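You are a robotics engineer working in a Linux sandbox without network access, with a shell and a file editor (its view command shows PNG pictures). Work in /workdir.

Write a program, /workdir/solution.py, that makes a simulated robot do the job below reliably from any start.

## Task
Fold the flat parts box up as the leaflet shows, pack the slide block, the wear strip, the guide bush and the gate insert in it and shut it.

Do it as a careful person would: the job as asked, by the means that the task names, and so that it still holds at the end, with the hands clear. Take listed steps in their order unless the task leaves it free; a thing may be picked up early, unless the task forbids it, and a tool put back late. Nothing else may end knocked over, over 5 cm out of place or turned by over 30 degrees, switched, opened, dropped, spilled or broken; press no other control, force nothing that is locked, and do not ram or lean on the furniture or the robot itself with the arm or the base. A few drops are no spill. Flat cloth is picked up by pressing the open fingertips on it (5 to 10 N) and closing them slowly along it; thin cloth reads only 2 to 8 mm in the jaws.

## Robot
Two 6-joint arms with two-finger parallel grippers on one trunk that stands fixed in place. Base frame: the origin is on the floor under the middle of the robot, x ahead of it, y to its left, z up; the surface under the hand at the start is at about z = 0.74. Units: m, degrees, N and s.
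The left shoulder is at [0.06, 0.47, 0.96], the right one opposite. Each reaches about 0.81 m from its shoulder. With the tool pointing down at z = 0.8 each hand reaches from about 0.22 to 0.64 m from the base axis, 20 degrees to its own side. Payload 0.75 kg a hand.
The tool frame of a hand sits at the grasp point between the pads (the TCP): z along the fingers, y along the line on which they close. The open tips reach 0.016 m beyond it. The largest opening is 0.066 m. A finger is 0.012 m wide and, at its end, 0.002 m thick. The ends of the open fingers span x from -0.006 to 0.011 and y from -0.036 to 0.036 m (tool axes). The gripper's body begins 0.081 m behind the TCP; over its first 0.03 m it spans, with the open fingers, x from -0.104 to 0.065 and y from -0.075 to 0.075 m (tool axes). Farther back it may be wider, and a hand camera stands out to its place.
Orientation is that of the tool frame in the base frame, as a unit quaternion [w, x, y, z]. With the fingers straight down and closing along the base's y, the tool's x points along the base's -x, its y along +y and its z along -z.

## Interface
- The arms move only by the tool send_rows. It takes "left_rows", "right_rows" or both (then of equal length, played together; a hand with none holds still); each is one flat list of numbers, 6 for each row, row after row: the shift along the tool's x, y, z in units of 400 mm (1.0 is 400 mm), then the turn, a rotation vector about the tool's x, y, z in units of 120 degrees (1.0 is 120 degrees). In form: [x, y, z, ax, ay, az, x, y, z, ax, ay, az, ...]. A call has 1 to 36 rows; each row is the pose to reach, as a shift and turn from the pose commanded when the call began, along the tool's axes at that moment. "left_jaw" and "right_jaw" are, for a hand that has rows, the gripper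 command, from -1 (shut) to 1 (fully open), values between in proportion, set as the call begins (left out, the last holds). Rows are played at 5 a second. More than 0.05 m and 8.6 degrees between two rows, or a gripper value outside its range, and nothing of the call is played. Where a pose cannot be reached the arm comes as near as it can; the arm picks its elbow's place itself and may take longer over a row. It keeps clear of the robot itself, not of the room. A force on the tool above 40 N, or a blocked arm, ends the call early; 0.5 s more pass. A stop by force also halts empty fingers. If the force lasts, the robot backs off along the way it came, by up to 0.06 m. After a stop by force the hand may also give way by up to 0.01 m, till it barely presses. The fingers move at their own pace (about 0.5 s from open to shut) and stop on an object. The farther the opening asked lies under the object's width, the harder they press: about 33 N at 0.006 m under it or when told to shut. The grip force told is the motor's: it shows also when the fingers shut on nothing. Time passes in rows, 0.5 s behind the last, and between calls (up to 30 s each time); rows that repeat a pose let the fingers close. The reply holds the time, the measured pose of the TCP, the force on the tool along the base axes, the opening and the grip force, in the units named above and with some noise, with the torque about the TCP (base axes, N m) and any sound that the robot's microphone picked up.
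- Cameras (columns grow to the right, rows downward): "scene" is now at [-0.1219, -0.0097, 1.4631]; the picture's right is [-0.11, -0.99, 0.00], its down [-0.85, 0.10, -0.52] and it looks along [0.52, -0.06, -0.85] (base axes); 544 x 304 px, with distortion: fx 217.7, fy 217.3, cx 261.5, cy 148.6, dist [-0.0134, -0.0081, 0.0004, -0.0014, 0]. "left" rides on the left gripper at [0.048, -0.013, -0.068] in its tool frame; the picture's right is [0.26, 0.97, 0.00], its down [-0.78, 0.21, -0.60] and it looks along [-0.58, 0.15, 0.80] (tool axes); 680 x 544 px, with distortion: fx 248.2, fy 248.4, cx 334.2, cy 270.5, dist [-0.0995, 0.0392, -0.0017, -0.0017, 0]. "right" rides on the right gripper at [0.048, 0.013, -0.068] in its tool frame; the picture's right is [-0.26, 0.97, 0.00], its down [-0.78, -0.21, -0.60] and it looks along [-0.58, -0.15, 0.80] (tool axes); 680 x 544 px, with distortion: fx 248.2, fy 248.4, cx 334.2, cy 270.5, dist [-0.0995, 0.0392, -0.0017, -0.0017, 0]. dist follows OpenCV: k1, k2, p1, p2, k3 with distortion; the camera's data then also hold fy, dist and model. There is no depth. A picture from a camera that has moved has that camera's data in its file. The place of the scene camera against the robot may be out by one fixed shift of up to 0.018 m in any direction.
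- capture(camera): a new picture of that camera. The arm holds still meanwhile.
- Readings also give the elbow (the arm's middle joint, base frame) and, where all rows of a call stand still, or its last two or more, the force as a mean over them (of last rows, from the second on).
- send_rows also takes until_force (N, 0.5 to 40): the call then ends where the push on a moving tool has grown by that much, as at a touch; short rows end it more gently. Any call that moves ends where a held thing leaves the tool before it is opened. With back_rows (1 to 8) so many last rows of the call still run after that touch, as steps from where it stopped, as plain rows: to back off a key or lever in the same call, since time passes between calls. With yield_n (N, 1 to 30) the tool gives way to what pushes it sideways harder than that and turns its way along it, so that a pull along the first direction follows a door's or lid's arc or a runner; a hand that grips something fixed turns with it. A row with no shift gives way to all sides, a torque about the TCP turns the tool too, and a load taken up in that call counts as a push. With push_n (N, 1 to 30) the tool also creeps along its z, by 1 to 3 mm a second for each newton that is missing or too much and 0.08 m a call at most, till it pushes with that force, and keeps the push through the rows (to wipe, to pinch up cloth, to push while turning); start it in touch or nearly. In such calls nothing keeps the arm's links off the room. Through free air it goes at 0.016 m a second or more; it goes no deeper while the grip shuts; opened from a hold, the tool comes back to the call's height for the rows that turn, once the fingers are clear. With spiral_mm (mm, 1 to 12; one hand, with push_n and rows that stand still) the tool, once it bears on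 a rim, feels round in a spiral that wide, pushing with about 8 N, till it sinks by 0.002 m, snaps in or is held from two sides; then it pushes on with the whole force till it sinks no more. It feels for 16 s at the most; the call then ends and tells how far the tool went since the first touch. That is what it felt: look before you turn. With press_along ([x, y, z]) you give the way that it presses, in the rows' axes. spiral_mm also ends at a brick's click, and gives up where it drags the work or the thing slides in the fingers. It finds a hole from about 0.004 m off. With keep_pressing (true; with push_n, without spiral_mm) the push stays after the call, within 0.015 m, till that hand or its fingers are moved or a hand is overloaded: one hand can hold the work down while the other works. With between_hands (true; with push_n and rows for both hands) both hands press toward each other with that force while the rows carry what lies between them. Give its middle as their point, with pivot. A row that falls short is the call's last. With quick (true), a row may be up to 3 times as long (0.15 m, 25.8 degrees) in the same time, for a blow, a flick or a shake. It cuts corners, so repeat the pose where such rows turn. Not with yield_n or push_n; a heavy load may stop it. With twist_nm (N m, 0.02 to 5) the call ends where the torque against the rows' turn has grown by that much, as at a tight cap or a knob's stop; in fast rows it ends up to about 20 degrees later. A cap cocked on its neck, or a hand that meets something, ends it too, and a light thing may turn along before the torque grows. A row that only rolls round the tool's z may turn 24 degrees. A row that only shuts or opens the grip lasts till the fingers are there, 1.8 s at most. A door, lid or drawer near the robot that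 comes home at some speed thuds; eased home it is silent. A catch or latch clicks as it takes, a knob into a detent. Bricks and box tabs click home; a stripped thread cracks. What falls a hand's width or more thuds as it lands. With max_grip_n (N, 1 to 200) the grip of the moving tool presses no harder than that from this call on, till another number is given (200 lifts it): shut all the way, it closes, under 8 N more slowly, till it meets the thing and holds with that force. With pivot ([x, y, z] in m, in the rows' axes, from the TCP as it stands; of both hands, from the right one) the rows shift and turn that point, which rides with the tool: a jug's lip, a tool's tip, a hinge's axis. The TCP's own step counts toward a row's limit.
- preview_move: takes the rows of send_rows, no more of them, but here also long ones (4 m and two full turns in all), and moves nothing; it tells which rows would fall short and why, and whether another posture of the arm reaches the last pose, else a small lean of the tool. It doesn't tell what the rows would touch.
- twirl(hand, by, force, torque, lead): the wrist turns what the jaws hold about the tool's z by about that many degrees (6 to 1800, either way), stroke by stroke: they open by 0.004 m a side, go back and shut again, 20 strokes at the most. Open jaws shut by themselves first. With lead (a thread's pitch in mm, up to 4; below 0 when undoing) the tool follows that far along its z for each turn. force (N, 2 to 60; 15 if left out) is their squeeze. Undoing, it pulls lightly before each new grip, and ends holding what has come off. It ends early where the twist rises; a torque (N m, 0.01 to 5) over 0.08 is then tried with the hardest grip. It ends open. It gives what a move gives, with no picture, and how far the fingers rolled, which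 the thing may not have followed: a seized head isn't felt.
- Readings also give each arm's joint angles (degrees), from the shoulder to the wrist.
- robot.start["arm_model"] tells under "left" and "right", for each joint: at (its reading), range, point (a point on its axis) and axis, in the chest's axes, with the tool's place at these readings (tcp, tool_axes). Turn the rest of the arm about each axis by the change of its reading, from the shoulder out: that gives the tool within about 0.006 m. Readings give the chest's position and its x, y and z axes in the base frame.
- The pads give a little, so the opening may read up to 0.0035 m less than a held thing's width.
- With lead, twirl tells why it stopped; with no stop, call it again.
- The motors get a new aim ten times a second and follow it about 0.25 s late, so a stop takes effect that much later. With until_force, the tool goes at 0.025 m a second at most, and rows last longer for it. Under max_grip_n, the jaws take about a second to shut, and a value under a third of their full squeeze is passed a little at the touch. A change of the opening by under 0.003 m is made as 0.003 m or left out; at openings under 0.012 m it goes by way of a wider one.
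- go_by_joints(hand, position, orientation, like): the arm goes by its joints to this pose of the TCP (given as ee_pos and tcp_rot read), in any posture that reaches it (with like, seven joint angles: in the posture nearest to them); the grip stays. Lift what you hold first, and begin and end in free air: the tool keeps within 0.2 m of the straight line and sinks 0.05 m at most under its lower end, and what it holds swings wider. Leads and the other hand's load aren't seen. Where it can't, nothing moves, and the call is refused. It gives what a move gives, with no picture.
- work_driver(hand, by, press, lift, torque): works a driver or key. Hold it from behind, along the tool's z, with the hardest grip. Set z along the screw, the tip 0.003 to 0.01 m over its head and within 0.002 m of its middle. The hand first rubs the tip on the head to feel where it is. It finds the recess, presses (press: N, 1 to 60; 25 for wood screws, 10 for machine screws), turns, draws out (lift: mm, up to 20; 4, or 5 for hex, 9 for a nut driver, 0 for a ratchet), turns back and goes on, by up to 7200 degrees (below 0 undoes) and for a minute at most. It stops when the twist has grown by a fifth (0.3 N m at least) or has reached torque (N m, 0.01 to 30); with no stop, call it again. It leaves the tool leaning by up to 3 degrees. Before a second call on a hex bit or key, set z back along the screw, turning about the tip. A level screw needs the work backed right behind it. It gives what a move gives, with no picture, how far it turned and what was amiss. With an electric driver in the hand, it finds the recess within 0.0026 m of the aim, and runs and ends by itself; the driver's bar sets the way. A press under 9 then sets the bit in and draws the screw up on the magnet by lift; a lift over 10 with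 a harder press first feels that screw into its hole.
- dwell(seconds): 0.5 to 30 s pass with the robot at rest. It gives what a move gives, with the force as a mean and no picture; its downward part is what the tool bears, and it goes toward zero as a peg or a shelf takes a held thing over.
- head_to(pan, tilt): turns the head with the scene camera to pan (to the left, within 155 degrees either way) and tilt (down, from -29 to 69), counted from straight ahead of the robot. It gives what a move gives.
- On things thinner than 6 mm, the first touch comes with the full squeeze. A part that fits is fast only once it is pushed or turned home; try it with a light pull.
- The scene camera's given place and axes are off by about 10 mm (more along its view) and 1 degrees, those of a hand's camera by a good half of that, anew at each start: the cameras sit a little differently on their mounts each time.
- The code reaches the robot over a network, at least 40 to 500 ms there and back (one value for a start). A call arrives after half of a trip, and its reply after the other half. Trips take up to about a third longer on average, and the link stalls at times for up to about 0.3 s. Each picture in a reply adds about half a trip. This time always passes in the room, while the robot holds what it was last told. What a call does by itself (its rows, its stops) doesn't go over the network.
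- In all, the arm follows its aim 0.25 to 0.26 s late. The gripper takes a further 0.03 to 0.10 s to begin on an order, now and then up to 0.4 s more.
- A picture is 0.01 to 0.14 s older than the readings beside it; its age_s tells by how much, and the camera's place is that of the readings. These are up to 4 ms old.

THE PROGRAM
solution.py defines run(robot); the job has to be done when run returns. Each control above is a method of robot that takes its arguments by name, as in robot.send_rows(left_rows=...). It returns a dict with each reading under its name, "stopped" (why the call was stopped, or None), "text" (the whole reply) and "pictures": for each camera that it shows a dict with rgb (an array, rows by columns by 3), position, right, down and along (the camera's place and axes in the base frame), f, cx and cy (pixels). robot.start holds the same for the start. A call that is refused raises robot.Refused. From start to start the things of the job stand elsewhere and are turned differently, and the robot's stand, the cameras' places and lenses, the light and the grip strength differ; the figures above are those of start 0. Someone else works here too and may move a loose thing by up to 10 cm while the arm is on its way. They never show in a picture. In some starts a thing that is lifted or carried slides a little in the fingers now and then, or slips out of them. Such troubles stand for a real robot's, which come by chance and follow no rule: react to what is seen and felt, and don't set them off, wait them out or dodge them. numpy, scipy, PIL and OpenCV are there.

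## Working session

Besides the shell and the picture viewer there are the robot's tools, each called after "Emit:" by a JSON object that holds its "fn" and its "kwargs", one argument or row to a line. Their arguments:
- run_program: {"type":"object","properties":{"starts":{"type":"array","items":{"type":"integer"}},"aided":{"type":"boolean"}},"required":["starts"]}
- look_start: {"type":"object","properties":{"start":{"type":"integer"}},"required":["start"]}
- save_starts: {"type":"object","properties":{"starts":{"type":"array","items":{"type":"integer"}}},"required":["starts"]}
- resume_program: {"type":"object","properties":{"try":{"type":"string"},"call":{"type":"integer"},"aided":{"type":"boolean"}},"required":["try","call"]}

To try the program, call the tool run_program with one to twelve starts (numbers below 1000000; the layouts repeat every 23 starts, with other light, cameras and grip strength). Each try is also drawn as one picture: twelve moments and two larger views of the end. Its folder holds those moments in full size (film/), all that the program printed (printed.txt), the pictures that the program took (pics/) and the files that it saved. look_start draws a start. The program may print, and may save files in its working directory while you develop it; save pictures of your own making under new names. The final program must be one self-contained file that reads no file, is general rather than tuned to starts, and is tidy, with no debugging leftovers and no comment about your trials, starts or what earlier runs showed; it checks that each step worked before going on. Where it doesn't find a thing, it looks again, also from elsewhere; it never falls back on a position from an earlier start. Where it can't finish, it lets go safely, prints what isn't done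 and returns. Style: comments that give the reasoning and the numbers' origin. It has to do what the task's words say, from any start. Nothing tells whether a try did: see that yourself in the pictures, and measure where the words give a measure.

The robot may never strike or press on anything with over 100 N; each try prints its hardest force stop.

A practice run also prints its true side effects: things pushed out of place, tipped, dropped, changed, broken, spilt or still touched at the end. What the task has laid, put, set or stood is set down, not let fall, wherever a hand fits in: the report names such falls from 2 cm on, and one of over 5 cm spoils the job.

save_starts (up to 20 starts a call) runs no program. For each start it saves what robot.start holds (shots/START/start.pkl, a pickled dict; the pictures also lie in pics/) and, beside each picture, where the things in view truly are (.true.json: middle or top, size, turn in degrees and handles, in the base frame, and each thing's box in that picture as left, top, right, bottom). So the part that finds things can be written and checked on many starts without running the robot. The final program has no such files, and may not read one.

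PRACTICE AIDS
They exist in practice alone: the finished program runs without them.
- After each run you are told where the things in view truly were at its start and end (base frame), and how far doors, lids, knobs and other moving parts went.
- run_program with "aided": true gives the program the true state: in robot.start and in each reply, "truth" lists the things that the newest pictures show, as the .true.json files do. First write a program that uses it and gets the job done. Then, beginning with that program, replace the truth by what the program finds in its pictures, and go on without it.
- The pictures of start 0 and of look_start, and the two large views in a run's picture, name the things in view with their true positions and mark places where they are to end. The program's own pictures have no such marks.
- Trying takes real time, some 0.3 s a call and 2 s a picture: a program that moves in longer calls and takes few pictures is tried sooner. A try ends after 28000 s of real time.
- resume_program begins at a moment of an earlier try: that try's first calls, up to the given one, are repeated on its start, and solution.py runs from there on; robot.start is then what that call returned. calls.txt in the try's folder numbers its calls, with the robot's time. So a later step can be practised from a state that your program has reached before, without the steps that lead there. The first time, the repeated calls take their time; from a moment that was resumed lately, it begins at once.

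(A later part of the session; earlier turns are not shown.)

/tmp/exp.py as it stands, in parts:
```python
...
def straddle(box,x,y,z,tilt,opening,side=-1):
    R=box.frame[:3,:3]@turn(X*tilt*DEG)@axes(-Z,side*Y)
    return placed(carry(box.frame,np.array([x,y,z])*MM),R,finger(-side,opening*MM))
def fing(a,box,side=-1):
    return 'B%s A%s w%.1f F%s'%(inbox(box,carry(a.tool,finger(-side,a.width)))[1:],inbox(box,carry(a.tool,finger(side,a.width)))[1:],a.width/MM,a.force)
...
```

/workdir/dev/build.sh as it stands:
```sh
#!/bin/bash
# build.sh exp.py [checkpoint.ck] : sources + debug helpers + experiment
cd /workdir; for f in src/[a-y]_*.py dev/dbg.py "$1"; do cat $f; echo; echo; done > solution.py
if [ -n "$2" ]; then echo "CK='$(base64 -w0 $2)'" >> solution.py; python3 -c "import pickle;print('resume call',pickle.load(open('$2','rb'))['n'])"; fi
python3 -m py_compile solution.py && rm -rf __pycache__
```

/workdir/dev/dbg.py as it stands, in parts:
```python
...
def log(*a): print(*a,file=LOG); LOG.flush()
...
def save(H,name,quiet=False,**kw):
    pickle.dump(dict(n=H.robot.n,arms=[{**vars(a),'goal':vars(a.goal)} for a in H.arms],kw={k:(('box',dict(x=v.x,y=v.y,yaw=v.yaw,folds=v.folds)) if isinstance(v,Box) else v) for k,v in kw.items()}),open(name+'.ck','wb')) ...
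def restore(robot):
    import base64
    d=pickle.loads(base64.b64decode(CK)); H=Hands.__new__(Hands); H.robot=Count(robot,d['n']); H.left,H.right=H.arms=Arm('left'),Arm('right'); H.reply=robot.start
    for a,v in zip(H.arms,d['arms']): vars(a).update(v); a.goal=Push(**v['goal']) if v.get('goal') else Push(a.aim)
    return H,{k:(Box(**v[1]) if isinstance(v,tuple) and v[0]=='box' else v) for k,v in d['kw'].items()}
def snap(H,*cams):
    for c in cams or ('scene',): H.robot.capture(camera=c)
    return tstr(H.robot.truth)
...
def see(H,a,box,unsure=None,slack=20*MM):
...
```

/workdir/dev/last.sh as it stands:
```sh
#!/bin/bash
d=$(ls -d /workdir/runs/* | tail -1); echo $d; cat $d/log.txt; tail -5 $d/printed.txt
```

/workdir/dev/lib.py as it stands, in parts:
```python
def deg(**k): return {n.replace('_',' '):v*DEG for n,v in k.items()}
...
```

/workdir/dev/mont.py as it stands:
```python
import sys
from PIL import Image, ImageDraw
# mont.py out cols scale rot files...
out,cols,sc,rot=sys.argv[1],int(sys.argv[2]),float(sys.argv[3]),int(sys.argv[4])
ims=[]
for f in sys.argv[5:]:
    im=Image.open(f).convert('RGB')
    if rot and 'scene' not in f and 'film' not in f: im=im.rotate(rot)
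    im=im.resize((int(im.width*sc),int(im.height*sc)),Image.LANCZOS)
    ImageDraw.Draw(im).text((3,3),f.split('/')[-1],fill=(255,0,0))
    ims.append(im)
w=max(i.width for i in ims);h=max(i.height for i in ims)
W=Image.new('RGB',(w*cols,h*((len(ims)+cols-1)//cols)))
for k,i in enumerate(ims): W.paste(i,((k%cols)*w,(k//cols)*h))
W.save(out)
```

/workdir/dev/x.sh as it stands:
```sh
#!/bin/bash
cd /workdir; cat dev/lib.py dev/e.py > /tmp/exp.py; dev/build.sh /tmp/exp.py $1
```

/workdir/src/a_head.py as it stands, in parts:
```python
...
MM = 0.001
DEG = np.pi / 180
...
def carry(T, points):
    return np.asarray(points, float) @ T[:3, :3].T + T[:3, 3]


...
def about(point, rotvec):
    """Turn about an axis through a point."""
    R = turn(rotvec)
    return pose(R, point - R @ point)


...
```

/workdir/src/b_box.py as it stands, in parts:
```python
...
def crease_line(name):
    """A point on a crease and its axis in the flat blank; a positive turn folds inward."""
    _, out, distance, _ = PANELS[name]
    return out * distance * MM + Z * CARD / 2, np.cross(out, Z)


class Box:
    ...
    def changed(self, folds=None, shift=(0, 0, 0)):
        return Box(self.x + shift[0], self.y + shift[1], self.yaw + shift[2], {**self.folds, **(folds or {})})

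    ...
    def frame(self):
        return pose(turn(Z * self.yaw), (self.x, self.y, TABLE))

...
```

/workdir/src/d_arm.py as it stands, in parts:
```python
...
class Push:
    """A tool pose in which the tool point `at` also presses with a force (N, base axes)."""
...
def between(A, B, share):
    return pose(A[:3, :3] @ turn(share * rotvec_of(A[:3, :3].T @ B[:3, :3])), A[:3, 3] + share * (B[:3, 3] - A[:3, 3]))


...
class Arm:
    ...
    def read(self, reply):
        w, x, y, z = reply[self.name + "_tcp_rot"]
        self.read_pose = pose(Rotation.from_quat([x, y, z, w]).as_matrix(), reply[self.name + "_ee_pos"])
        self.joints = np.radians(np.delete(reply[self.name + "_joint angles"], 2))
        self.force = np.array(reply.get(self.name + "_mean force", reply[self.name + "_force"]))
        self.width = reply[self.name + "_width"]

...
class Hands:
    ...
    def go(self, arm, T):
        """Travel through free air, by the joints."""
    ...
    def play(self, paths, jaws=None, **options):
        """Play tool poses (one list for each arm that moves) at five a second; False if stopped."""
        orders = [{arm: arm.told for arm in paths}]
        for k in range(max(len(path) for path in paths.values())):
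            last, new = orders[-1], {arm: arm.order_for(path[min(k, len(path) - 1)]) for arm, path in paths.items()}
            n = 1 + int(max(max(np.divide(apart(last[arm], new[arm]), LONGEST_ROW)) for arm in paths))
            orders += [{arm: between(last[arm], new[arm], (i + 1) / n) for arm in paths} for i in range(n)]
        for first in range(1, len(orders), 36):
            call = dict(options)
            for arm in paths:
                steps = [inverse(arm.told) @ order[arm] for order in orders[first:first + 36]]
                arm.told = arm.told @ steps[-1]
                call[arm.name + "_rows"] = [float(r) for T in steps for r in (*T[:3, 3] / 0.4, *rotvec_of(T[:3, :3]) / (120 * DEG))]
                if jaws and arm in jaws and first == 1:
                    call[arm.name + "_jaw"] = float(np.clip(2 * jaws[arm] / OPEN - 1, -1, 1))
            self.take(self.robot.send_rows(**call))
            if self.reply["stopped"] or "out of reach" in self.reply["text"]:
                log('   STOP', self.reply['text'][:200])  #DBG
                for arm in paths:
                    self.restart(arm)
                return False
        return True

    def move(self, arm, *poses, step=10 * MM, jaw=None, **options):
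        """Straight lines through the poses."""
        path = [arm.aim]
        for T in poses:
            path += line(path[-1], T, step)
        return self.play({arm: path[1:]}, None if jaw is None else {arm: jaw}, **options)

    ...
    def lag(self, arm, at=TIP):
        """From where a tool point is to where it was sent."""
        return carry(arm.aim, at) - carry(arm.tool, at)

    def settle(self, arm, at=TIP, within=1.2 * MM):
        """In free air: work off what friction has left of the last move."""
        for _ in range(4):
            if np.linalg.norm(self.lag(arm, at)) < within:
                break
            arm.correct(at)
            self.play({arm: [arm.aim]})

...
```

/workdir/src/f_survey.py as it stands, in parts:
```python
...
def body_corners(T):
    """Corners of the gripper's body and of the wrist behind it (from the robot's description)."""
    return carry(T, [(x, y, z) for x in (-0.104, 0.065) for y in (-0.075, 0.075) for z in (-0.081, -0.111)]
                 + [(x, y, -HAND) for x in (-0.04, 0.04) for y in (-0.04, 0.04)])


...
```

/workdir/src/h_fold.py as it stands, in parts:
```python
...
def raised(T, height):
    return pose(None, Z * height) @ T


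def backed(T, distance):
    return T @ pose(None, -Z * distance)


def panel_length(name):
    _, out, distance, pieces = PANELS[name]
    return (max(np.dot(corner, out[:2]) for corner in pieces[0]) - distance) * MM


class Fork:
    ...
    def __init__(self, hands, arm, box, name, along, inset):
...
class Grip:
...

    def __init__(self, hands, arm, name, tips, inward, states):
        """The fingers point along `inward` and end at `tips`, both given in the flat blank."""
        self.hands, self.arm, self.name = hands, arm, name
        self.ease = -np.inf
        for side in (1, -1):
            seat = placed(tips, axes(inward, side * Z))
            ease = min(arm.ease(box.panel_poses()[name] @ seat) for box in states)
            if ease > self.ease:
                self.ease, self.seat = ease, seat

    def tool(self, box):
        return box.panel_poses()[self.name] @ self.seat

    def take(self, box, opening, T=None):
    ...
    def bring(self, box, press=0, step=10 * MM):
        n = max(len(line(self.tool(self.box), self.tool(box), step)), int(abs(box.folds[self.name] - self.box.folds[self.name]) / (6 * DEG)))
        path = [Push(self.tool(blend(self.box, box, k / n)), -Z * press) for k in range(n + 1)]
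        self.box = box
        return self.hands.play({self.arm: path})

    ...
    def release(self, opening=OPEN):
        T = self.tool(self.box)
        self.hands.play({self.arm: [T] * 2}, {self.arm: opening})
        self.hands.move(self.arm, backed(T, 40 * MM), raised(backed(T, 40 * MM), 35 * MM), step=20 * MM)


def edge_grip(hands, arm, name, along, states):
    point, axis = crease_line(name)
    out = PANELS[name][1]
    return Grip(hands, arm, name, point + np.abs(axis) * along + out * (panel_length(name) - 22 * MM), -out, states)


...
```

```bash
cd /workdir; python3 - <<'EOF'
import re
s=open('src/d_arm.py').read()
s=s.replace("""log('   STOP', self.reply['text'][:200])  #DBG""","""log('   STOP', news(self.reply))  #DBG""")
open('src/d_arm.py','w').write(s)
EOF
cat >> dev/dbg.py <<'EOF'
def news(r): return ' / '.join(x for x in r['text'].split('\n') if x and not x.startswith(('left_','right_','time:','chest ','head pan','left joints allow','right joints allow')))[:500]
EOF
cat > dev/e.py <<'EOF'
def run(robot):
    H,kw=restore(robot); box=kw['box']; a=H.right; l=H.left
    Yb=box.frame[:3,1]
    H.play({l:[Push(l.aim,-8*Z-1*Yb)]})
    def tip(phi,tilt):
        u=np.array([-np.cos(phi),np.sin(phi)]); n=np.array([-np.sin(phi),-np.cos(phi)]); w=np.array([-np.sin(tilt*DEG),np.cos(tilt*DEG)])
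        c=np.array([-71.4,1.4])+1.4*n
        return c+56*u-10*w if phi<(90-tilt)*DEG else c+46*u
    p=tip(box.folds['front'],25); x=30
    T=straddle(box,x,p[0]-8,p[1],25,66)
    H.go(a,raised(T,.085)); H.move(a,raised(T,.02),step=20*MM); log(fing(a,box),body_corners(a.tool)*1000,a.joints/DEG); snap(H,'scene','left')
EOF
dev/x.sh runs/033_start0/up.ck
```

```text
resume call 301
```

Emit:
{"fn": "resume_program", "kwargs": {
  "try": "033_start0",
  "call": 301,
  "aided": true
}}

```text
start 0: the program ran to its end; ended at 451 s after 5 calls; force stops 0; side effects: rb left side is still touched; picture: runs/035_start0/film.png
truly, at the start (base frame, m): flat parts box middle [0.352, -0.146, 0.741], turned -98.0 degrees; slide block middle [0.473, 0.059, 0.761], turned 160.0 degrees; flat parts box inside top [0.354, -0.146, 0.743], turned -98.0 degrees; wear strip middle [0.417, 0.172, 0.76], turned 160.0 degrees; guide bush middle [0.387, 0.091, 0.761], turned 160.0 degrees; gate insert middle [0.503, 0.14, 0.76], turned 160.0 degrees; flat parts box right side middle [0.336, -0.261, 0.741], turned to 0.0 degrees (shut 90.0, open 0.0); flat parts box back wall middle [0.448, -0.159, 0.741], turned to -0.0 degrees (shut 90.0, open 0.0); flat parts box right back ear middle [0.431, -0.274, 0.741], turned to 0.0 degrees (shut 90.0, open 0.0); flat parts box front wall middle [0.257, -0.132, 0.741], turned to -0.0 degrees (shut 90.0, open 0.0); flat parts box right front ear middle [0.239, -0.247, 0.741], turned to -0.0 degrees (shut 90.0, open 0.0); grey kit board middle [0.449, 0.123, 0.746], turned 160.0 degrees; flat parts box wall top middle [0.23, -0.128, 0.741], turned to -0.0 degrees (shut 90.0, open 0.0); flat parts box left side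 middle [0.369, -0.031, 0.741], turned to 0.0 degrees (shut 90.0, open 0.0); flat parts box lid middle [0.538, -0.172, 0.741], turned to 0.0 degrees (shut 90.0, open 0.0); flat parts box right lid wing middle [0.526, -0.277, 0.741], turned to 0.0 degrees (shut 90.0, open 0.0)
truly, at the end (base frame, m): flat parts box middle [0.358, -0.203, 0.742], turned -96.0 degrees; slide block middle [0.473, 0.059, 0.761], turned 160.0 degrees; flat parts box inside top [0.36, -0.203, 0.743], turned -96.0 degrees; wear strip middle [0.417, 0.172, 0.76], turned 160.0 degrees; guide bush middle [0.387, 0.091, 0.761], turned 160.0 degrees; flat parts box left side middle [0.368, -0.101, 0.764], turned to 63.3 degrees (shut 90.0, open 0.0); flat parts box inner wall middle [0.244, -0.191, 0.793], turned to 68.0 degrees (shut 90.0, open 0.0); flat parts box wall top middle [0.241, -0.191, 0.767], turned to 5.5 degrees (shut 90.0, open 0.0); flat parts box right front ear middle [0.279, -0.267, 0.774], turned to 82.7 degrees (shut 90.0, open 0.0); flat parts box left back ear middle [0.437, -0.133, 0.776], turned to 82.6 degrees (shut 90.0, open 0.0); flat parts box front wall middle [0.265, -0.194, 0.753], turned to 28.9 degrees (shut 90.0, open 0.0); flat parts box left front ear middle [0.295, -0.12, 0.776], turned to 83.5 degrees (shut 90.0, open 0.0); flat parts box right side middle [0.348, -0.302, 0.765], turned to 71.9 degrees (shut 90.0, open 0.0); flat parts box back wall middle [0.454, -0.213, 0.742], turned to 0.0 degrees (shut 90.0, open 0.0); flat parts box right back ear middle [0.422, -0.283, 0.773], turned to 83.2 degrees (shut 90.0, open 0.0); flat parts box left lid wing middle [0.558, -0.118, 0.742], turned to 0.8 degrees (shut 90.0, open 0.0)
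truly, parts that move: flat parts box right side turns from 90 (shut) to 0 (open) degrees: 0 at the start, 0 to 71.9 on the way, 71.9 at the end; flat parts box back wall turns from 90 (shut) to 0 (open) degrees: -0 at the start, -0 to -0 on the way, 0 at the end; flat parts box right back ear turns from 90 (shut) to 0 (open) degrees: 0 at the start, 0 to 83.2 on the way, 83.2 at the end; flat parts box front wall turns from 90 (shut) to 0 (open) degrees: -0 at the start, -0 to 28.9 on the way, 28.9 at the end; flat parts box right front ear turns from 90 (shut) to 0 (open) degrees: -0 at the start, -0 to 82.7 on the way, 82.7 at the end; flat parts box wall top turns from 90 (shut) to 0 (open) degrees: -0 at the start, -0 to 5.5 on the way, 5.5 at the end; flat parts box left side turns from 90 (shut) to 0 (open) degrees: 0 at the start, 0 to 64.4 on the way, 63.3 at the end; flat parts box lid turns from 90 (shut) to 0 (open) degrees: 0 at the start, 0 to 0 on the way, 0 at the end
```

```bash
cd /workdir; dev/last.sh | head -70; ls runs/035_start0/pics/*.png
```

```text
/workdir/runs/035_start0
   STOP right hand out of reach, approached as far as the arm can: row 3 (row 3: the arm would meet the robot's body; short by 0.004 m and 0.0 degrees)
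B[-125.1   58.3] A[-65.5  86.2] w65.8 F[0.2 1.4 4.1] [[ 290.2 -119.6  932. ]
 [ 277.5 -118.3  959.2]
 [ 155.1 -105.6  868.4]
 [ 142.4 -104.3  895.5]
 [ 272.8 -287.7  931.9]
 [ 260.1 -286.4  959.1]
 [ 137.7 -273.7  868.2]
 [ 125.  -272.4  895.4]
 [ 202.  -174.9 1024.6]
 [ 129.9 -167.4  990.6]
 [ 193.7 -254.5 1024.5]
 [ 121.7 -247.   990.6]] [ 68.3   7.9 135.7 -42.6  35.6  18.1]
runs/035_start0/pics/353_scene.png
runs/035_start0/pics/357_scene.png
runs/035_start0/pics/358_left.png
```

```bash
cd /workdir; cat > dev/e.py <<'EOF'
def run(robot):
    H,kw=restore(robot); box=kw['box']; a=H.right; l=H.left
    Yb=box.frame[:3,1]
    H.play({l:[Push(l.aim,-8*Z-1*Yb)]})
    def tip(phi):
        tilt=25*np.clip((phi-40)/45,0,1); phi=phi*DEG
        u=np.array([-np.cos(phi),np.sin(phi)]); n=np.array([-np.sin(phi),-np.cos(phi)]); w=np.array([-np.sin(tilt*DEG),np.cos(tilt*DEG)])
        c=np.array([-71.4,1.4])+1.4*n
        return (*(c+56*u-10*w if phi<(90-tilt)*DEG else c+46*u),tilt)
    p=tip(box.folds['front']/DEG); x=18
    T=straddle(box,x,p[0]-8,p[1],0,66)
    H.go(a,raised(T,.085)); H.move(a,raised(T,.02),step=20*MM); H.move(a,T); H.settle(a); log(fing(a,box))
    def st(*a_,jaw=None,f=0,**o):
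        assert H.play({a:[Push(straddle(box,x,*w),Yb*f) for w in a_]},None if jaw is None else {a:jaw*MM},**o); log(snap(H,'right'),fing(a,box),H.lag(l)/MM,news(H.reply))
    st(*[(*tip(ph),66) for ph in np.arange(30,66,5)],f=1)
    st(*[(*tip(ph),66) for ph in np.arange(67,99,5)],f=2)
    y,z,_=tip(97)
    st(*[(y,z,25,42)]*2,jaw=42,f=2)
    st(*[(y-1*k/4,z-7*k/4,25-15*k/4,42) for k in range(1,5)],f=2)
    st(*[(y-1,40,10,30)]*2,jaw=30,f=2)
    st(*[(y-1-2*k/4,40-15*k/4,10-10*k/4,30) for k in range(1,5)],f=2)
    st(*[(-71,z,0,20) for z in (25,21,18)],jaw=20,f=1)
    save(H,'hook',box=box)
    st(*[(-72.8,18,0,10)]*5,jaw=0,max_grip_n=15)
    st(*[(-72.8,18,0,10)]*5,jaw=0,max_grip_n=200)
    save(H,'squeezed',box=box)
EOF
dev/x.sh runs/033_start0/up.ck
```

```text
resume call 301
```

Emit:
{"fn": "resume_program", "kwargs": {
  "try": "033_start0",
  "call": 301,
  "aided": true
}}

```text
start 0: the program crashed; ended at 464 s after 15 calls; force stops 1, the hardest at 41 N; side effects: rb front is still touched; rb roll is still touched; rb inner is still touched; rb left side is still touched; picture: runs/036_start0/film.png
truly, at the start (base frame, m): flat parts box middle [0.352, -0.146, 0.741], turned -98.0 degrees; slide block middle [0.473, 0.059, 0.761], turned 160.0 degrees; flat parts box inside top [0.354, -0.146, 0.743], turned -98.0 degrees; wear strip middle [0.417, 0.172, 0.76], turned 160.0 degrees; guide bush middle [0.387, 0.091, 0.761], turned 160.0 degrees; gate insert middle [0.503, 0.14, 0.76], turned 160.0 degrees; flat parts box right side middle [0.336, -0.261, 0.741], turned to 0.0 degrees (shut 90.0, open 0.0); flat parts box back wall middle [0.448, -0.159, 0.741], turned to -0.0 degrees (shut 90.0, open 0.0); flat parts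 box right back ear middle [0.431, -0.274, 0.741], turned to 0.0 degrees (shut 90.0, open 0.0); flat parts box front wall middle [0.257, -0.132, 0.741], turned to -0.0 degrees (shut 90.0, open 0.0); flat parts box right front ear middle [0.239, -0.247, 0.741], turned to -0.0 degrees (shut 90.0, open 0.0); grey kit board middle [0.449, 0.123, 0.746], turned 160.0 degrees; flat parts box wall top middle [0.23, -0.128, 0.741], turned to -0.0 degrees (shut 90.0, open 0.0); flat parts box left side middle [0.369, -0.031, 0.741], turned to 0.0 degrees (shut 90.0, open 0.0); flat parts box lid middle [0.538, -0.172, 0.741], turned to 0.0 degrees (shut 90.0, open 0.0); flat parts box right lid wing middle [0.526, -0.277, 0.741], turned to 0.0 degrees (shut 90.0, open 0.0)
truly, at the end (base frame, m): flat parts box middle [0.366, -0.2, 0.742], turned -94.0 degrees; slide block middle [0.473, 0.059, 0.761], turned 160.0 degrees; flat parts box inside top [0.367, -0.2, 0.743], turned -94.0 degrees; wear strip middle [0.417, 0.172, 0.76], turned 160.0 degrees; guide bush middle [0.387, 0.091, 0.761], turned 160.0 degrees; flat parts box inner wall middle [0.322, -0.197, 0.802], turned to 81.0 degrees (shut 90.0, open 0.0); flat parts box left side middle [0.372, -0.099, 0.764], turned to 66.6 degrees (shut 90.0, open 0.0); flat parts box wall top middle [0.299, -0.196, 0.794], turned to -7.8 degrees (shut 90.0, open 0.0); flat parts box front wall middle [0.297, -0.196, 0.766], turned to 95.5 degrees (shut 90.0, open 0.0); flat parts box left front ear middle [0.316, -0.119, 0.774], turned to 118.1 degrees (shut 90.0, open 0.0); flat parts box right front ear middle [0.303, -0.269, 0.773], turned to 110.5 degrees (shut 90.0, open 0.0); flat parts box left back ear middle [0.442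, -0.128, 0.775], turned to 82.6 degrees (shut 90.0, open 0.0); flat parts box right side middle [0.359, -0.299, 0.765], turned to 72.3 degrees (shut 90.0, open 0.0); flat parts box right back ear middle [0.432, -0.277, 0.773], turned to 83.1 degrees (shut 90.0, open 0.0); flat parts box back wall middle [0.462, -0.206, 0.742], turned to 0.0 degrees (shut 90.0, open 0.0); flat parts box left lid wing middle [0.562, -0.107, 0.742], turned to 0.8 degrees (shut 90.0, open 0.0)
truly, parts that move: flat parts box right side turns from 90 (shut) to 0 (open) degrees: 0 at the start, 0 to 72.3 on the way, 72.3 at the end; flat parts box back wall turns from 90 (shut) to 0 (open) degrees: -0 at the start, -0 to 0.1 on the way, 0 at the end; flat parts box right back ear turns from 90 (shut) to 0 (open) degrees: 0 at the start, 0 to 83.2 on the way, 83.1 at the end; flat parts box front wall turns from 90 (shut) to 0 (open) degrees: -0 at the start, -0 to 96.4 on the way, 95.5 at the end; flat parts box right front ear turns from 90 (shut) to 0 (open) degrees: -0 at the start, -0 to 111.1 on the way, 110.5 at the end; flat parts box wall top turns from 90 (shut) to 0 (open) degrees: -0 at the start, -14.2 to 5.5 on the way, -7.8 at the end; flat parts box left side turns from 90 (shut) to 0 (open) degrees: 0 at the start, 0 to 66.7 on the way, 66.6 at the end; flat parts box lid turns from 90 (shut) to 0 (open) degrees: 0 at the start, 0 to 0 on the way, 0 at the end
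Traceback (most recent call last):
  File "solution.py", line 1171, in run
    st(*[(y-1-2*k/4,40-15*k/4,10-10*k/4,30) for k in range(1,5)],f=2)
    ~~^^^^^^^^^^^^^^^^^^^^^^^^^^^^^^^^^^^^^^^^^^^^^^^^^^^^^^^^^^^^^^^
  File "solution.py", line 1164, in st
    assert H.play({a:[Push(straddle(box,x,*w),Yb*f) for w in a_]},None if jaw is None else {a:jaw*MM},**o); log(snap(H,'right'),fing(a,box),H.lag(l)/MM,news(H.reply))
           ~~~~~~^^^^^^^^^^^^^^^^^^^^^^^^^^^^^^^^^^^^^^^^^^^^^^^^^^^^^^^^^^^^^^^^^^^^^^^^^^^^^^^^^^^^^^^^^
AssertionError
```

```bash
cd /workdir; dev/last.sh | head -70; ls runs/036_start0/pics/*.png | xargs -n1 basename | tr '\n' ' '
```

```text
/workdir/runs/036_start0
B[-128.9   18. ] A[-63.1  18.1] w65.8 F[2.1 0.9 4.1]
[358 -203 742 y-96 t1] LS=64 IW=68 WT=6 FW=64 RFE=83 LBE=83 LFE=84 RS=72 RBE=83 B[-94.   42.8] A[-29.8  58.7] w66.1 F[ 2.   6.3 -4.5] [-3.5  0.1  1.9] 
[358 -203 741 y-96 t0] IW=59 LS=63 WT=3 FW=96 LFE=113 RFE=109 LBE=83 RS=71 RBE=83 B[-67.7  47.3] A[-8.  75.6] w66.1 F[-10.   -5.8   6.4] [-3.5 -0.2  1.9] 
[365 -201 741 y-94 t0] LS=64 IW=79 WT=-14 FW=92 LFE=106 RFE=101 LBE=83 RS=70 RBE=83 B[-62.  50.] A[-18.4  71.6] w48.6 F[-3.8 -2.8 17.3] [-7.1 -2.   1.9] 
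[365 -200 741 y-94 t0] IW=76 LS=66 WT=-5 FW=96 LFE=117 RFE=110 LBE=83 RS=72 RBE=83 B[-58.4  50.1] A[-11.   60.4] w48.6 F[ -7.2 -10.   22.8] [-6.8 -1.4  1.2] 
[365 -200 741 y-94 t0] IW=81 LS=66 WT=-9 FW=94 LFE=115 RFE=108 LBE=83 RS=72 RBE=83 B[-59.6  50. ] A[-12.9  60.4] w47.9 F[ 3.6 -0.2 20.9] [-6.7 -1.5  1.2] 
   STOP stops so far: 1, the hardest at 41 N / stopped in row 4 (right hand): the force on the tool passed its limit at 41 N (the readings are from after the stop); the commanded pose is now the measured one
    ~~^^^^^^^^^^^^^^^^^^^^^^^^^^^^^^^^^^^^^^^^^^^^^^^^^^^^^^^^^^^^^^^
  File "solution.py", line 1164, in st
    assert H.play({a:[Push(straddle(box,x,*w),Yb*f) for w in a_]},None if jaw is None else {a:jaw*MM},**o); log(snap(H,'right'),fing(a,box),H.lag(l)/MM,news(H.reply))
           ~~~~~~^^^^^^^^^^^^^^^^^^^^^^^^^^^^^^^^^^^^^^^^^^^^^^^^^^^^^^^^^^^^^^^^^^^^^^^^^^^^^^^^^^^^^^^^^
AssertionError
353_scene.png 359_right.png 361_right.png 363_right.png 365_right.png 367_right.png 
```

```bash
cd /workdir; cat > dev/e.py <<'EOF'
def run(robot):
    H,kw=restore(robot); box=kw['box']; a=H.right; l=H.left
    Yb=box.frame[:3,1]
    H.play({l:[Push(l.aim,-8*Z-1*Yb)]})
    def tip(phi):
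        tilt=22*np.clip((phi-40)/45,0,1); phi=phi*DEG
        u=np.array([-np.cos(phi),np.sin(phi)]); n=np.array([-np.sin(phi),-np.cos(phi)]); w=np.array([-np.sin(tilt*DEG),np.cos(tilt*DEG)])
        c=np.array([-71.4,1.4])+1.4*n
        return (*(c+56*u-10*w if phi<(90-tilt)*DEG else c+45*u),tilt)
    p=tip(box.folds['front']/DEG); x=18
    T=straddle(box,x,p[0]-8,p[1],0,66)
    H.go(a,raised(T,.085)); H.move(a,raised(T,.02),step=20*MM); H.move(a,T); H.settle(a); log(fing(a,box))
    def st(*a_,jaw=None,f=0,**o):
        assert H.play({a:[Push(straddle(box,x,*w),Yb*f) for w in a_]},None if jaw is None else {a:jaw*MM},**o); log(snap(H,'right'),fing(a,box),H.lag(l)/MM,news(H.reply))
    st(*[(*tip(ph),66) for ph in np.arange(30,91,5)],f=1)
    y,z,_=tip(90)
    save(H,'upright',box=box)
    st(*[(y,z,22,w) for w in (63,60,57,54,51,48,48)],jaw=0,f=1,max_grip_n=4)
    st(*[(y,z-3*k/5,22-22*k/5,48) for k in range(1,6)],f=1)
    st(*[(y,42-15*k/5,0,48-8*k/5) for k in range(1,6)],f=1)
    st(*[(y,27-12*k/5,0,40-25*k/5) for k in range(1,6)],f=1)
    save(H,'hook',box=box)
    st(*[(-72.8,15,0,10)]*5,jaw=0,max_grip_n=15)
    st(*[(-72.8,15,0,10)]*5,jaw=0,max_grip_n=200)
    save(H,'squeezed',box=box)
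EOF
dev/x.sh runs/033_start0/up.ck
```

```text
resume call 301
```

Emit:
{"fn": "resume_program", "kwargs": {
  "try": "033_start0",
  "call": 301,
  "aided": true
}}

```text
start 0: the program crashed; ended at 460 s after 9 calls; force stops 0; side effects: rb front is still touched; rb roll is still touched; rb inner is still touched; rb left side is still touched; picture: runs/037_start0/film.png
truly, at the start (base frame, m): flat parts box middle [0.352, -0.146, 0.741], turned -98.0 degrees; slide block middle [0.473, 0.059, 0.761], turned 160.0 degrees; flat parts box inside top [0.354, -0.146, 0.743], turned -98.0 degrees; wear strip middle [0.417, 0.172, 0.76], turned 160.0 degrees; guide bush middle [0.387, 0.091, 0.761], turned 160.0 degrees; gate insert middle [0.503, 0.14, 0.76], turned 160.0 degrees; flat parts box right side middle [0.336, -0.261, 0.741], turned to 0.0 degrees (shut 90.0, open 0.0); flat parts box back wall middle [0.448, -0.159, 0.741], turned to -0.0 degrees (shut 90.0, open 0.0); flat parts box right back ear middle [0.431, -0.274, 0.741], turned to 0.0 degrees (shut 90.0, open 0.0); flat parts box front wall middle [0.257, -0.132, 0.741], turned to -0.0 degrees (shut 90.0, open 0.0); flat parts box right front ear middle [0.239, -0.247, 0.741], turned to -0.0 degrees (shut 90.0, open 0.0); grey kit board middle [0.449, 0.123, 0.746], turned 160.0 degrees; flat parts box wall top middle [0.23, -0.128, 0.741], turned to -0.0 degrees (shut 90.0, open 0.0); flat parts box left side middle [0.369, -0.031, 0.741], turned to 0.0 degrees (shut 90.0, open 0.0); flat parts box lid middle [0.538, -0.172, 0.741], turned to 0.0 degrees (shut 90.0, open 0.0); flat parts box right lid wing middle [0.526, -0.277, 0.741], turned to 0.0 degrees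 (shut 90.0, open 0.0)
truly, at the end (base frame, m): flat parts box middle [0.364, -0.201, 0.742], turned -95.0 degrees; slide block middle [0.473, 0.059, 0.761], turned 160.0 degrees; flat parts box inside top [0.365, -0.201, 0.744], turned -95.0 degrees; wear strip middle [0.417, 0.172, 0.76], turned 160.0 degrees; guide bush middle [0.387, 0.091, 0.761], turned 160.0 degrees; gate insert middle [0.503, 0.14, 0.76], turned 160.0 degrees; flat parts box inner wall middle [0.305, -0.196, 0.81], turned to 65.6 degrees (shut 90.0, open 0.0); flat parts box left side middle [0.372, -0.099, 0.764], turned to 64.4 degrees (shut 90.0, open 0.0); flat parts box wall top middle [0.284, -0.195, 0.794], turned to 2.9 degrees (shut 90.0, open 0.0); flat parts box front wall middle [0.288, -0.195, 0.767], turned to 80.9 degrees (shut 90.0, open 0.0); flat parts box right front ear middle [0.288, -0.267, 0.775], turned to 86.3 degrees (shut 90.0, open 0.0); flat parts box left front ear middle [0.302, -0.12, 0.777], turned to 90.2 degrees (shut 90.0, open 0.0); flat parts box left back ear middle [0.442, -0.13, 0.775], turned to 82.6 degrees (shut 90.0, open 0.0); flat parts box right side middle [0.356, -0.3, 0.766], turned to 72.0 degrees (shut 90.0, open 0.0); flat parts box right back ear middle [0.429, -0.28, 0.774], turned to 83.2 degrees (shut 90.0, open 0.0); flat parts box back wall middle [0.46, -0.209, 0.742], turned to 0.2 degrees (shut 90.0, open 0.0)
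truly, parts that move: flat parts box right side turns from 90 (shut) to 0 (open) degrees: 0 at the start, 0 to 72 on the way, 72 at the end; flat parts box back wall turns from 90 (shut) to 0 (open) degrees: -0 at the start, -0 to 0.2 on the way, 0.2 at the end; flat parts box right back ear turns from 90 (shut) to 0 (open) degrees: 0 at the start, 0 to 83.2 on the way, 83.2 at the end; flat parts box front wall turns from 90 (shut) to 0 (open) degrees: -0 at the start, -0 to 88.6 on the way, 80.9 at the end; flat parts box right front ear turns from 90 (shut) to 0 (open) degrees: -0 at the start, -0 to 95.2 on the way, 86.3 at the end; flat parts box wall top turns from 90 (shut) to 0 (open) degrees: -0 at the start, -0 to 5.5 on the way, 2.9 at the end; flat parts box left side turns from 90 (shut) to 0 (open) degrees: 0 at the start, 0 to 64.4 on the way, 64.4 at the end; flat parts box lid turns from 90 (shut) to 0 (open) degrees: 0 at the start, 0 to 0 on the way, 0 at the end
Traceback (most recent call last):
  File "solution.py", line 1169, in run
    st(*[(y,z-3*k/5,22-22*k/5,48) for k in range(1,6)],f=1)
    ~~^^^^^^^^^^^^^^^^^^^^^^^^^^^^^^^^^^^^^^^^^^^^^^^^^^^^^
  File "solution.py", line 1164, in st
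    assert H.play({a:[Push(straddle(box,x,*w),Yb*f) for w in a_]},None if jaw is None else {a:jaw*MM},**o); log(snap(H,'right'),fing(a,box),H.lag(l)/MM,news(H.reply))
           ~~~~~~^^^^^^^^^^^^^^^^^^^^^^^^^^^^^^^^^^^^^^^^^^^^^^^^^^^^^^^^^^^^^^^^^^^^^^^^^^^^^^^^^^^^^^^^^
AssertionError
```

```bash
cd /workdir; dev/last.sh | head -70; ls runs/037_start0/pics/*.png | xargs -n1 basename | tr '\n' ' '
```

```text
/workdir/runs/037_start0
B[-128.9   17.6] A[-63.1  17.7] w65.8 F[2.1 0.9 4.1]
[358 -203 742 y-96 t0] IW=64 LS=64 WT=4 FW=87 RFE=94 LFE=101 LBE=83 RS=71 RBE=83 B[-74.6  47.6] A[-13.4  72.5] w66.1 F[-7.2 -4.4  1.5] [-3.6 -0.1  1.9] 
CHECKPOINT upright 307 t=454
[359 -203 741 y-95 t0] IW=66 LS=64 WT=2 FW=88 RFE=95 LFE=103 LBE=83 RS=72 RBE=83 B[-72.9  47.4] A[-25.   67.3] w51.8 F[-3.1 -2.2  5.6] [-3.5 -0.1  1.9] 
   STOP stopped in row 4 (right hand): the held thing left the tool; the commanded pose is now the measured one
    ~~^^^^^^^^^^^^^^^^^^^^^^^^^^^^^^^^^^^^^^^^^^^^^^^^^^^^^
  File "solution.py", line 1164, in st
    assert H.play({a:[Push(straddle(box,x,*w),Yb*f) for w in a_]},None if jaw is None else {a:jaw*MM},**o); log(snap(H,'right'),fing(a,box),H.lag(l)/MM,news(H.reply))
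           ~~~~~~^^^^^^^^^^^^^^^^^^^^^^^^^^^^^^^^^^^^^^^^^^^^^^^^^^^^^^^^^^^^^^^^^^^^^^^^^^^^^^^^^^^^^^^^^
AssertionError
353_scene.png 359_right.png 361_right.png 
```

```bash
cd /workdir; cat > dev/e.py <<'EOF'
def run(robot):
    H,kw=restore(robot); box=kw['box']; a=H.right; l=H.left
    Yb=box.frame[:3,1]
    point,axis=crease_line('left side')
    M=about(carry(box.frame,point),box.frame[:3,:3]@axis*11*DEG)
    H.play({l:[Push(between(l.aim,M@l.aim,k/3),-8*Z-1*Yb) for k in (1,2,3)]})
    def tip(phi):
        tilt=35*np.clip((phi-40)/50,0,1); phi=phi*DEG
        u=np.array([-np.cos(phi),np.sin(phi)]); n=np.array([-np.sin(phi),-np.cos(phi)]); w=np.array([-np.sin(tilt*DEG),np.cos(tilt*DEG)])
        c=np.array([-71.4,1.4])+1.4*n
        return (*(c+56*u-9*w if phi<(90-tilt)*DEG else c+48*u),tilt)
    p=tip(box.folds['front']/DEG); x=18
    T=straddle(box,x,p[0]-8,p[1],0,66)
    H.go(a,raised(T,.085)); H.move(a,raised(T,.02),step=20*MM); H.move(a,T); H.settle(a); log(fing(a,box))
    def st(*a_,jaw=None,f=0,**o):
        assert H.play({a:[Push(straddle(box,x,*w),Yb*f) for w in a_]},None if jaw is None else {a:jaw*MM},**o); log(snap(H,'right'),fing(a,box),H.lag(l)/MM,news(H.reply))
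    st(*[(*tip(ph),66) for ph in np.arange(30,93,4)],f=1)
    y,z,_=tip(91)
    save(H,'upright',box=box)
    st(*[(y,z,35,w) for w in (40,34)],jaw=34,f=1)
    st(*[(y,z-9*k/6,35-35*k/6,34) for k in range(1,7)],f=1)
    st(*[(y,z,0,24) for z in (38,33,28)],jaw=24,f=1)
    st(*[(y,z,0,15) for z in (25,22,18)],jaw=15,f=1)
    save(H,'hook',box=box)
    st(*[(-72.8,15,0,10)]*5,jaw=0,max_grip_n=15)
    st(*[(-72.8,15,0,10)]*5,jaw=0,max_grip_n=200)
    save(H,'squeezed',box=box)
EOF
dev/x.sh runs/033_start0/up.ck
```

```text
resume call 301
```

Emit:
{"fn": "resume_program", "kwargs": {
  "try": "033_start0",
  "call": 301,
  "aided": true
}}

```text
start 0: the program crashed; ended at 463 s after 13 calls; force stops 1, the hardest at 40 N; side effects: rb front is still touched; rb roll is still touched; rb inner is still touched; rb left side is still touched; picture: runs/038_start0/film.png
truly, at the start (base frame, m): flat parts box middle [0.352, -0.146, 0.741], turned -98.0 degrees; slide block middle [0.473, 0.059, 0.761], turned 160.0 degrees; flat parts box inside top [0.354, -0.146, 0.743], turned -98.0 degrees; wear strip middle [0.417, 0.172, 0.76], turned 160.0 degrees; guide bush middle [0.387, 0.091, 0.761], turned 160.0 degrees; gate insert middle [0.503, 0.14, 0.76], turned 160.0 degrees; flat parts box right side middle [0.336, -0.261, 0.741], turned to 0.0 degrees (shut 90.0, open 0.0); flat parts box back wall middle [0.448, -0.159, 0.741], turned to -0.0 degrees (shut 90.0, open 0.0); flat parts box right back ear middle [0.431, -0.274, 0.741], turned to 0.0 degrees (shut 90.0, open 0.0); flat parts box front wall middle [0.257, -0.132, 0.741], turned to -0.0 degrees (shut 90.0, open 0.0); flat parts box right front ear middle [0.239, -0.247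, 0.741], turned to -0.0 degrees (shut 90.0, open 0.0); grey kit board middle [0.449, 0.123, 0.746], turned 160.0 degrees; flat parts box wall top middle [0.23, -0.128, 0.741], turned to -0.0 degrees (shut 90.0, open 0.0); flat parts box left side middle [0.369, -0.031, 0.741], turned to 0.0 degrees (shut 90.0, open 0.0); flat parts box lid middle [0.538, -0.172, 0.741], turned to 0.0 degrees (shut 90.0, open 0.0); flat parts box right lid wing middle [0.526, -0.277, 0.741], turned to 0.0 degrees (shut 90.0, open 0.0)
truly, at the end (base frame, m): flat parts box middle [0.366, -0.19, 0.742], turned -92.0 degrees; slide block middle [0.473, 0.059, 0.761], turned 160.0 degrees; flat parts box inside top [0.368, -0.19, 0.743], turned -92.0 degrees; wear strip middle [0.417, 0.172, 0.76], turned 160.0 degrees; guide bush middle [0.387, 0.091, 0.761], turned 160.0 degrees; flat parts box left side middle [0.37, -0.094, 0.766], turned to 80.8 degrees (shut 90.0, open 0.0); flat parts box inner wall middle [0.315, -0.188, 0.795], turned to 101.0 degrees (shut 90.0, open 0.0); flat parts box wall top middle [0.291, -0.187, 0.794], turned to -1.9 degrees (shut 90.0, open 0.0); flat parts box front wall middle [0.293, -0.187, 0.766], turned to 85.7 degrees (shut 90.0, open 0.0); flat parts box left front ear middle [0.317, -0.116, 0.77], turned to 123.1 degrees (shut 90.0, open 0.0); flat parts box right front ear middle [0.313, -0.26, 0.77], turned to 127.3 degrees (shut 90.0, open 0.0); flat parts box left back ear middle [0.441, -0.124, 0.77], turned to 82.6 degrees (shut 90.0, open 0.0); flat parts box right side middle [0.363, -0.285, 0.766], turned to 80.8 degrees (shut 90.0, open 0.0); flat parts box right back ear middle [0.435, -0.261, 0.77], turned to 83.2 degrees (shut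 90.0, open 0.0); flat parts box back wall middle [0.463, -0.194, 0.742], turned to 0.1 degrees (shut 90.0, open 0.0); flat parts box lid middle [0.554, -0.197, 0.742], turned to -0.0 degrees (shut 90.0, open 0.0)
truly, parts that move: flat parts box right side turns from 90 (shut) to 0 (open) degrees: 0 at the start, 0 to 82.9 on the way, 80.8 at the end; flat parts box back wall turns from 90 (shut) to 0 (open) degrees: -0 at the start, -1 to 0.5 on the way, 0.1 at the end; flat parts box right back ear turns from 90 (shut) to 0 (open) degrees: 0 at the start, 0 to 83.2 on the way, 83.2 at the end; flat parts box front wall turns from 90 (shut) to 0 (open) degrees: -0 at the start, -0 to 88.4 on the way, 85.7 at the end; flat parts box right front ear turns from 90 (shut) to 0 (open) degrees: -0 at the start, -0 to 132.8 on the way, 127.3 at the end; flat parts box wall top turns from 90 (shut) to 0 (open) degrees: -0 at the start, -4.7 to 5.6 on the way, -1.9 at the end; flat parts box left side turns from 90 (shut) to 0 (open) degrees: 0 at the start, 0 to 82.7 on the way, 80.8 at the end; flat parts box lid turns from 90 (shut) to 0 (open) degrees: 0 at the start, 0 to 0 on the way, -0 at the end
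Traceback (most recent call last):
  File "solution.py", line 1173, in run
    st(*[(y,z,0,15) for z in (25,22,18)],jaw=15,f=1)
    ~~^^^^^^^^^^^^^^^^^^^^^^^^^^^^^^^^^^^^^^^^^^^^^^
  File "solution.py", line 1166, in st
    assert H.play({a:[Push(straddle(box,x,*w),Yb*f) for w in a_]},None if jaw is None else {a:jaw*MM},**o); log(snap(H,'right'),fing(a,box),H.lag(l)/MM,news(H.reply))
           ~~~~~~^^^^^^^^^^^^^^^^^^^^^^^^^^^^^^^^^^^^^^^^^^^^^^^^^^^^^^^^^^^^^^^^^^^^^^^^^^^^^^^^^^^^^^^^^
AssertionError
```

```bash
cd /workdir; dev/last.sh | head -70; ls runs/038_start0/pics/*.png | xargs -n1 basename | tr '\n' ' '
```

```text
/workdir/runs/038_start0
B[-129.7   19.2] A[-63.9  19.3] w65.8 F[0.9 2.1 4.9]
[375 -192 745 y-91 t2] LS=74 IW=72 WT=5 FW=68 RFE=83 LBE=83 LFE=84 RS=72 RBE=83 B[-74.   49.2] A[-20.   87.2] w66.1 F[-2.3  2.   5.2] [-13.   -9.2  -5.9] 
CHECKPOINT upright 307 t=456
[378 -191 745 y-91 t2] LS=74 IW=98 WT=-5 FW=60 RFE=83 LBE=83 LFE=84 RS=72 RBE=83 B[-76.4  45.9] A[-37.8  73.2] w47.3 F[-2.2  1.   4.7] [-14.5 -10.   -4.9] 
[366 -190 743 y-92 t1] LS=82 IW=99 FW=87 LFE=125 RFE=131 LBE=83 RS=82 RBE=83 B[-65.5  51.2] A[-18.3  53.4] w47.3 F[-2.6 -2.5 18.3] [-5.9 -7.9 -2.8] 
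[367 -190 745 y-92 t3] LS=83 IW=100 WT=-2 FW=88 LFE=127 RFE=133 LBE=83 RS=83 RBE=83 B[-67.5  47.7] A[-20.3  50.1] w47.3 F[-2.  -5.5 39.6] [-4.7 -7.4 -2.5] 
   STOP stops so far: 1, the hardest at 40 N / stopped in row 2 (right hand): the force on the tool passed its limit at 40 N (the readings are from after the stop); the commanded pose is now the measured one
    ~~^^^^^^^^^^^^^^^^^^^^^^^^^^^^^^^^^^^^^^^^^^^^^^
  File "solution.py", line 1166, in st
    assert H.play({a:[Push(straddle(box,x,*w),Yb*f) for w in a_]},None if jaw is None else {a:jaw*MM},**o); log(snap(H,'right'),fing(a,box),H.lag(l)/MM,news(H.reply))
           ~~~~~~^^^^^^^^^^^^^^^^^^^^^^^^^^^^^^^^^^^^^^^^^^^^^^^^^^^^^^^^^^^^^^^^^^^^^^^^^^^^^^^^^^^^^^^^^
AssertionError
353_scene.png 359_right.png 361_right.png 363_right.png 365_right.png 
```

```bash
cd /workdir; ls runs/038_start0/film; python3 dev/mont.py /tmp/m.png 2 1 0 runs/038_start0/pics/359_right.png runs/038_start0/pics/363_right.png runs/038_start0/film/$(ls runs/038_start0/film | sed -n 8p) runs/038_start0/film/$(ls runs/038_start0/film | tail -1)
```

```text
00_444s.png
01_444s.png
02_444s.png
03_446s.png
04_446s.png
05_446s.png
06_446s.png
07_446s.png
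08_446s.png
09_463s.png
10_463s.png
11_463s.png
```

View /tmp/m.png

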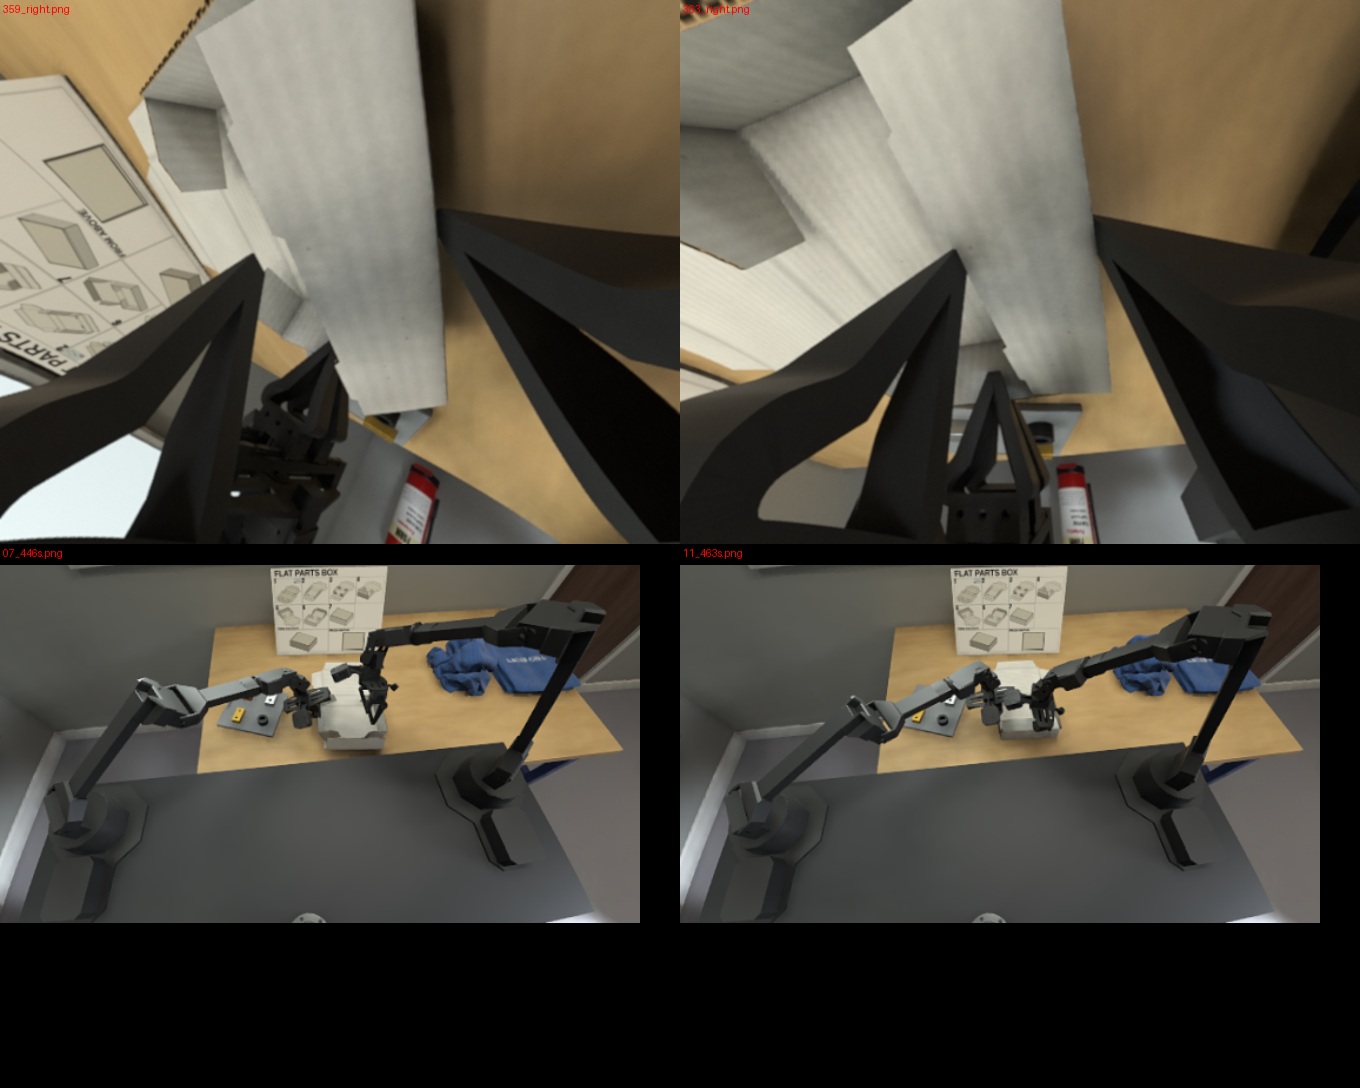

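```bash
cd /workdir; python3 - <<'EOF'
s=open('src/h_fold.py').read()
s=s.replace("def __init__(self, hands, arm, name, tips, inward, states):","def __init__(self, hands, arm, name, tips, inward, states, sides=(1, -1)):").replace("""        self.ease = -np.inf
        for side in (1, -1):""","""        self.ease = -np.inf
        for side in sides:""").replace("def edge_grip(hands, arm, name, along, states):","def edge_grip(hands, arm, name, along, states, sides=(1, -1)):").replace("* (panel_length(name) - 22 * MM), -out, states)","* (panel_length(name) - 22 * MM), -out, states, sides)")
open('src/h_fold.py','w').write(s)
EOF
cat >> dev/lib.py <<'EOF'
def tip(phi,top=35):
    tilt=top*np.clip((phi-40)/50,0,1); phi=phi*DEG
    u=np.array([-np.cos(phi),np.sin(phi)]); n=np.array([-np.sin(phi),-np.cos(phi)]); w=np.array([-np.sin(tilt*DEG),np.cos(tilt*DEG)])
    c=np.array([-71.4,1.4])+1.4*n
    return (*(c+56*u-9*w if phi<(90-tilt)*DEG else c+48*u),tilt)
EOF
cat > dev/e.py <<'EOF'
def run(robot):
    H,kw=restore(robot); box=kw['box']; a=H.right; l=H.left
    S=[box.changed(s) for s in (deg(top=5,inner=92),deg(front=70,top=10,inner=55))]
    g=edge_grip(H,a,'inner',.03,S)
    H.go(a,raised(g.tool(S[0]),.09))
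    held=box.changed(deg(left_side=72))
    h=max((edge_grip(H,l,'left side',0,[held],(s,)) for s in (1,-1)),key=lambda h:-h.tool(held)[:3,0]@box.frame[:3,1]); log('left ease',h.ease/DEG)
    H.go(l,raised(backed(h.tool(held),.04),.05)); h.take(held,44*MM); h.bring(held,8)
    box=see(H,a,held); log(H.lag(l)/MM)
    g.take(box.changed(deg(top=5,inner=92)),44*MM)
    for s in (deg(front=70,top=8,inner=57),):
        g.bring(g.box.changed(s),0); log(snap(H,'right'),a.force,H.lag(a)/MM,H.lag(l)/MM)
    g.bring(g.box.changed(deg(front=40,top=6,inner=70)))
    g.release(44*MM); box=see(H,a,g.box,{'front':(10*DEG,70*DEG)})
    save(H,'up',box=box)
    Yb=box.frame[:3,1]
    p=tip(box.folds['front']/DEG); x=20
    T=straddle(box,x,p[0]-6,p[1],0,66)
    H.go(a,raised(T,.085)); H.move(a,raised(T,.02),step=20*MM); H.move(a,T); H.settle(a); log(fing(a,box))
    def st(*a_,jaw=None,f=0,**o):
        assert H.play({a:[Push(straddle(box,x,*w),Yb*f) for w in a_]},None if jaw is None else {a:jaw*MM},**o); log(snap(H,'right'),fing(a,box),H.lag(l)/MM,news(H.reply))
    st(*[(*tip(ph),66) for ph in np.arange(30,91,4)],f=1)
    y,z,_=tip(90)
    save(H,'upright',box=box)
    st(*[(y,z,35,w) for w in (40,34)],jaw=34,f=1)
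    assert a.width<.04
    st(*[(y,z-9*k/6,35-35*k/6,34) for k in range(1,7)],f=1)
    st(*[(y,z,0,24) for z in (38,33,28)],jaw=24,f=1)
    st(*[(y,z,0,15) for z in (25,22,18)],jaw=15,f=1)
    save(H,'hook',box=box)
    st(*[(-72.8,15,0,10)]*5,jaw=0,max_grip_n=15)
    st(*[(-72.8,15,0,10)]*5,jaw=0,max_grip_n=200)
    save(H,'squeezed',box=box)
EOF
dev/x.sh runs/032_start0/hem.ck
```

```text
resume call 268
```

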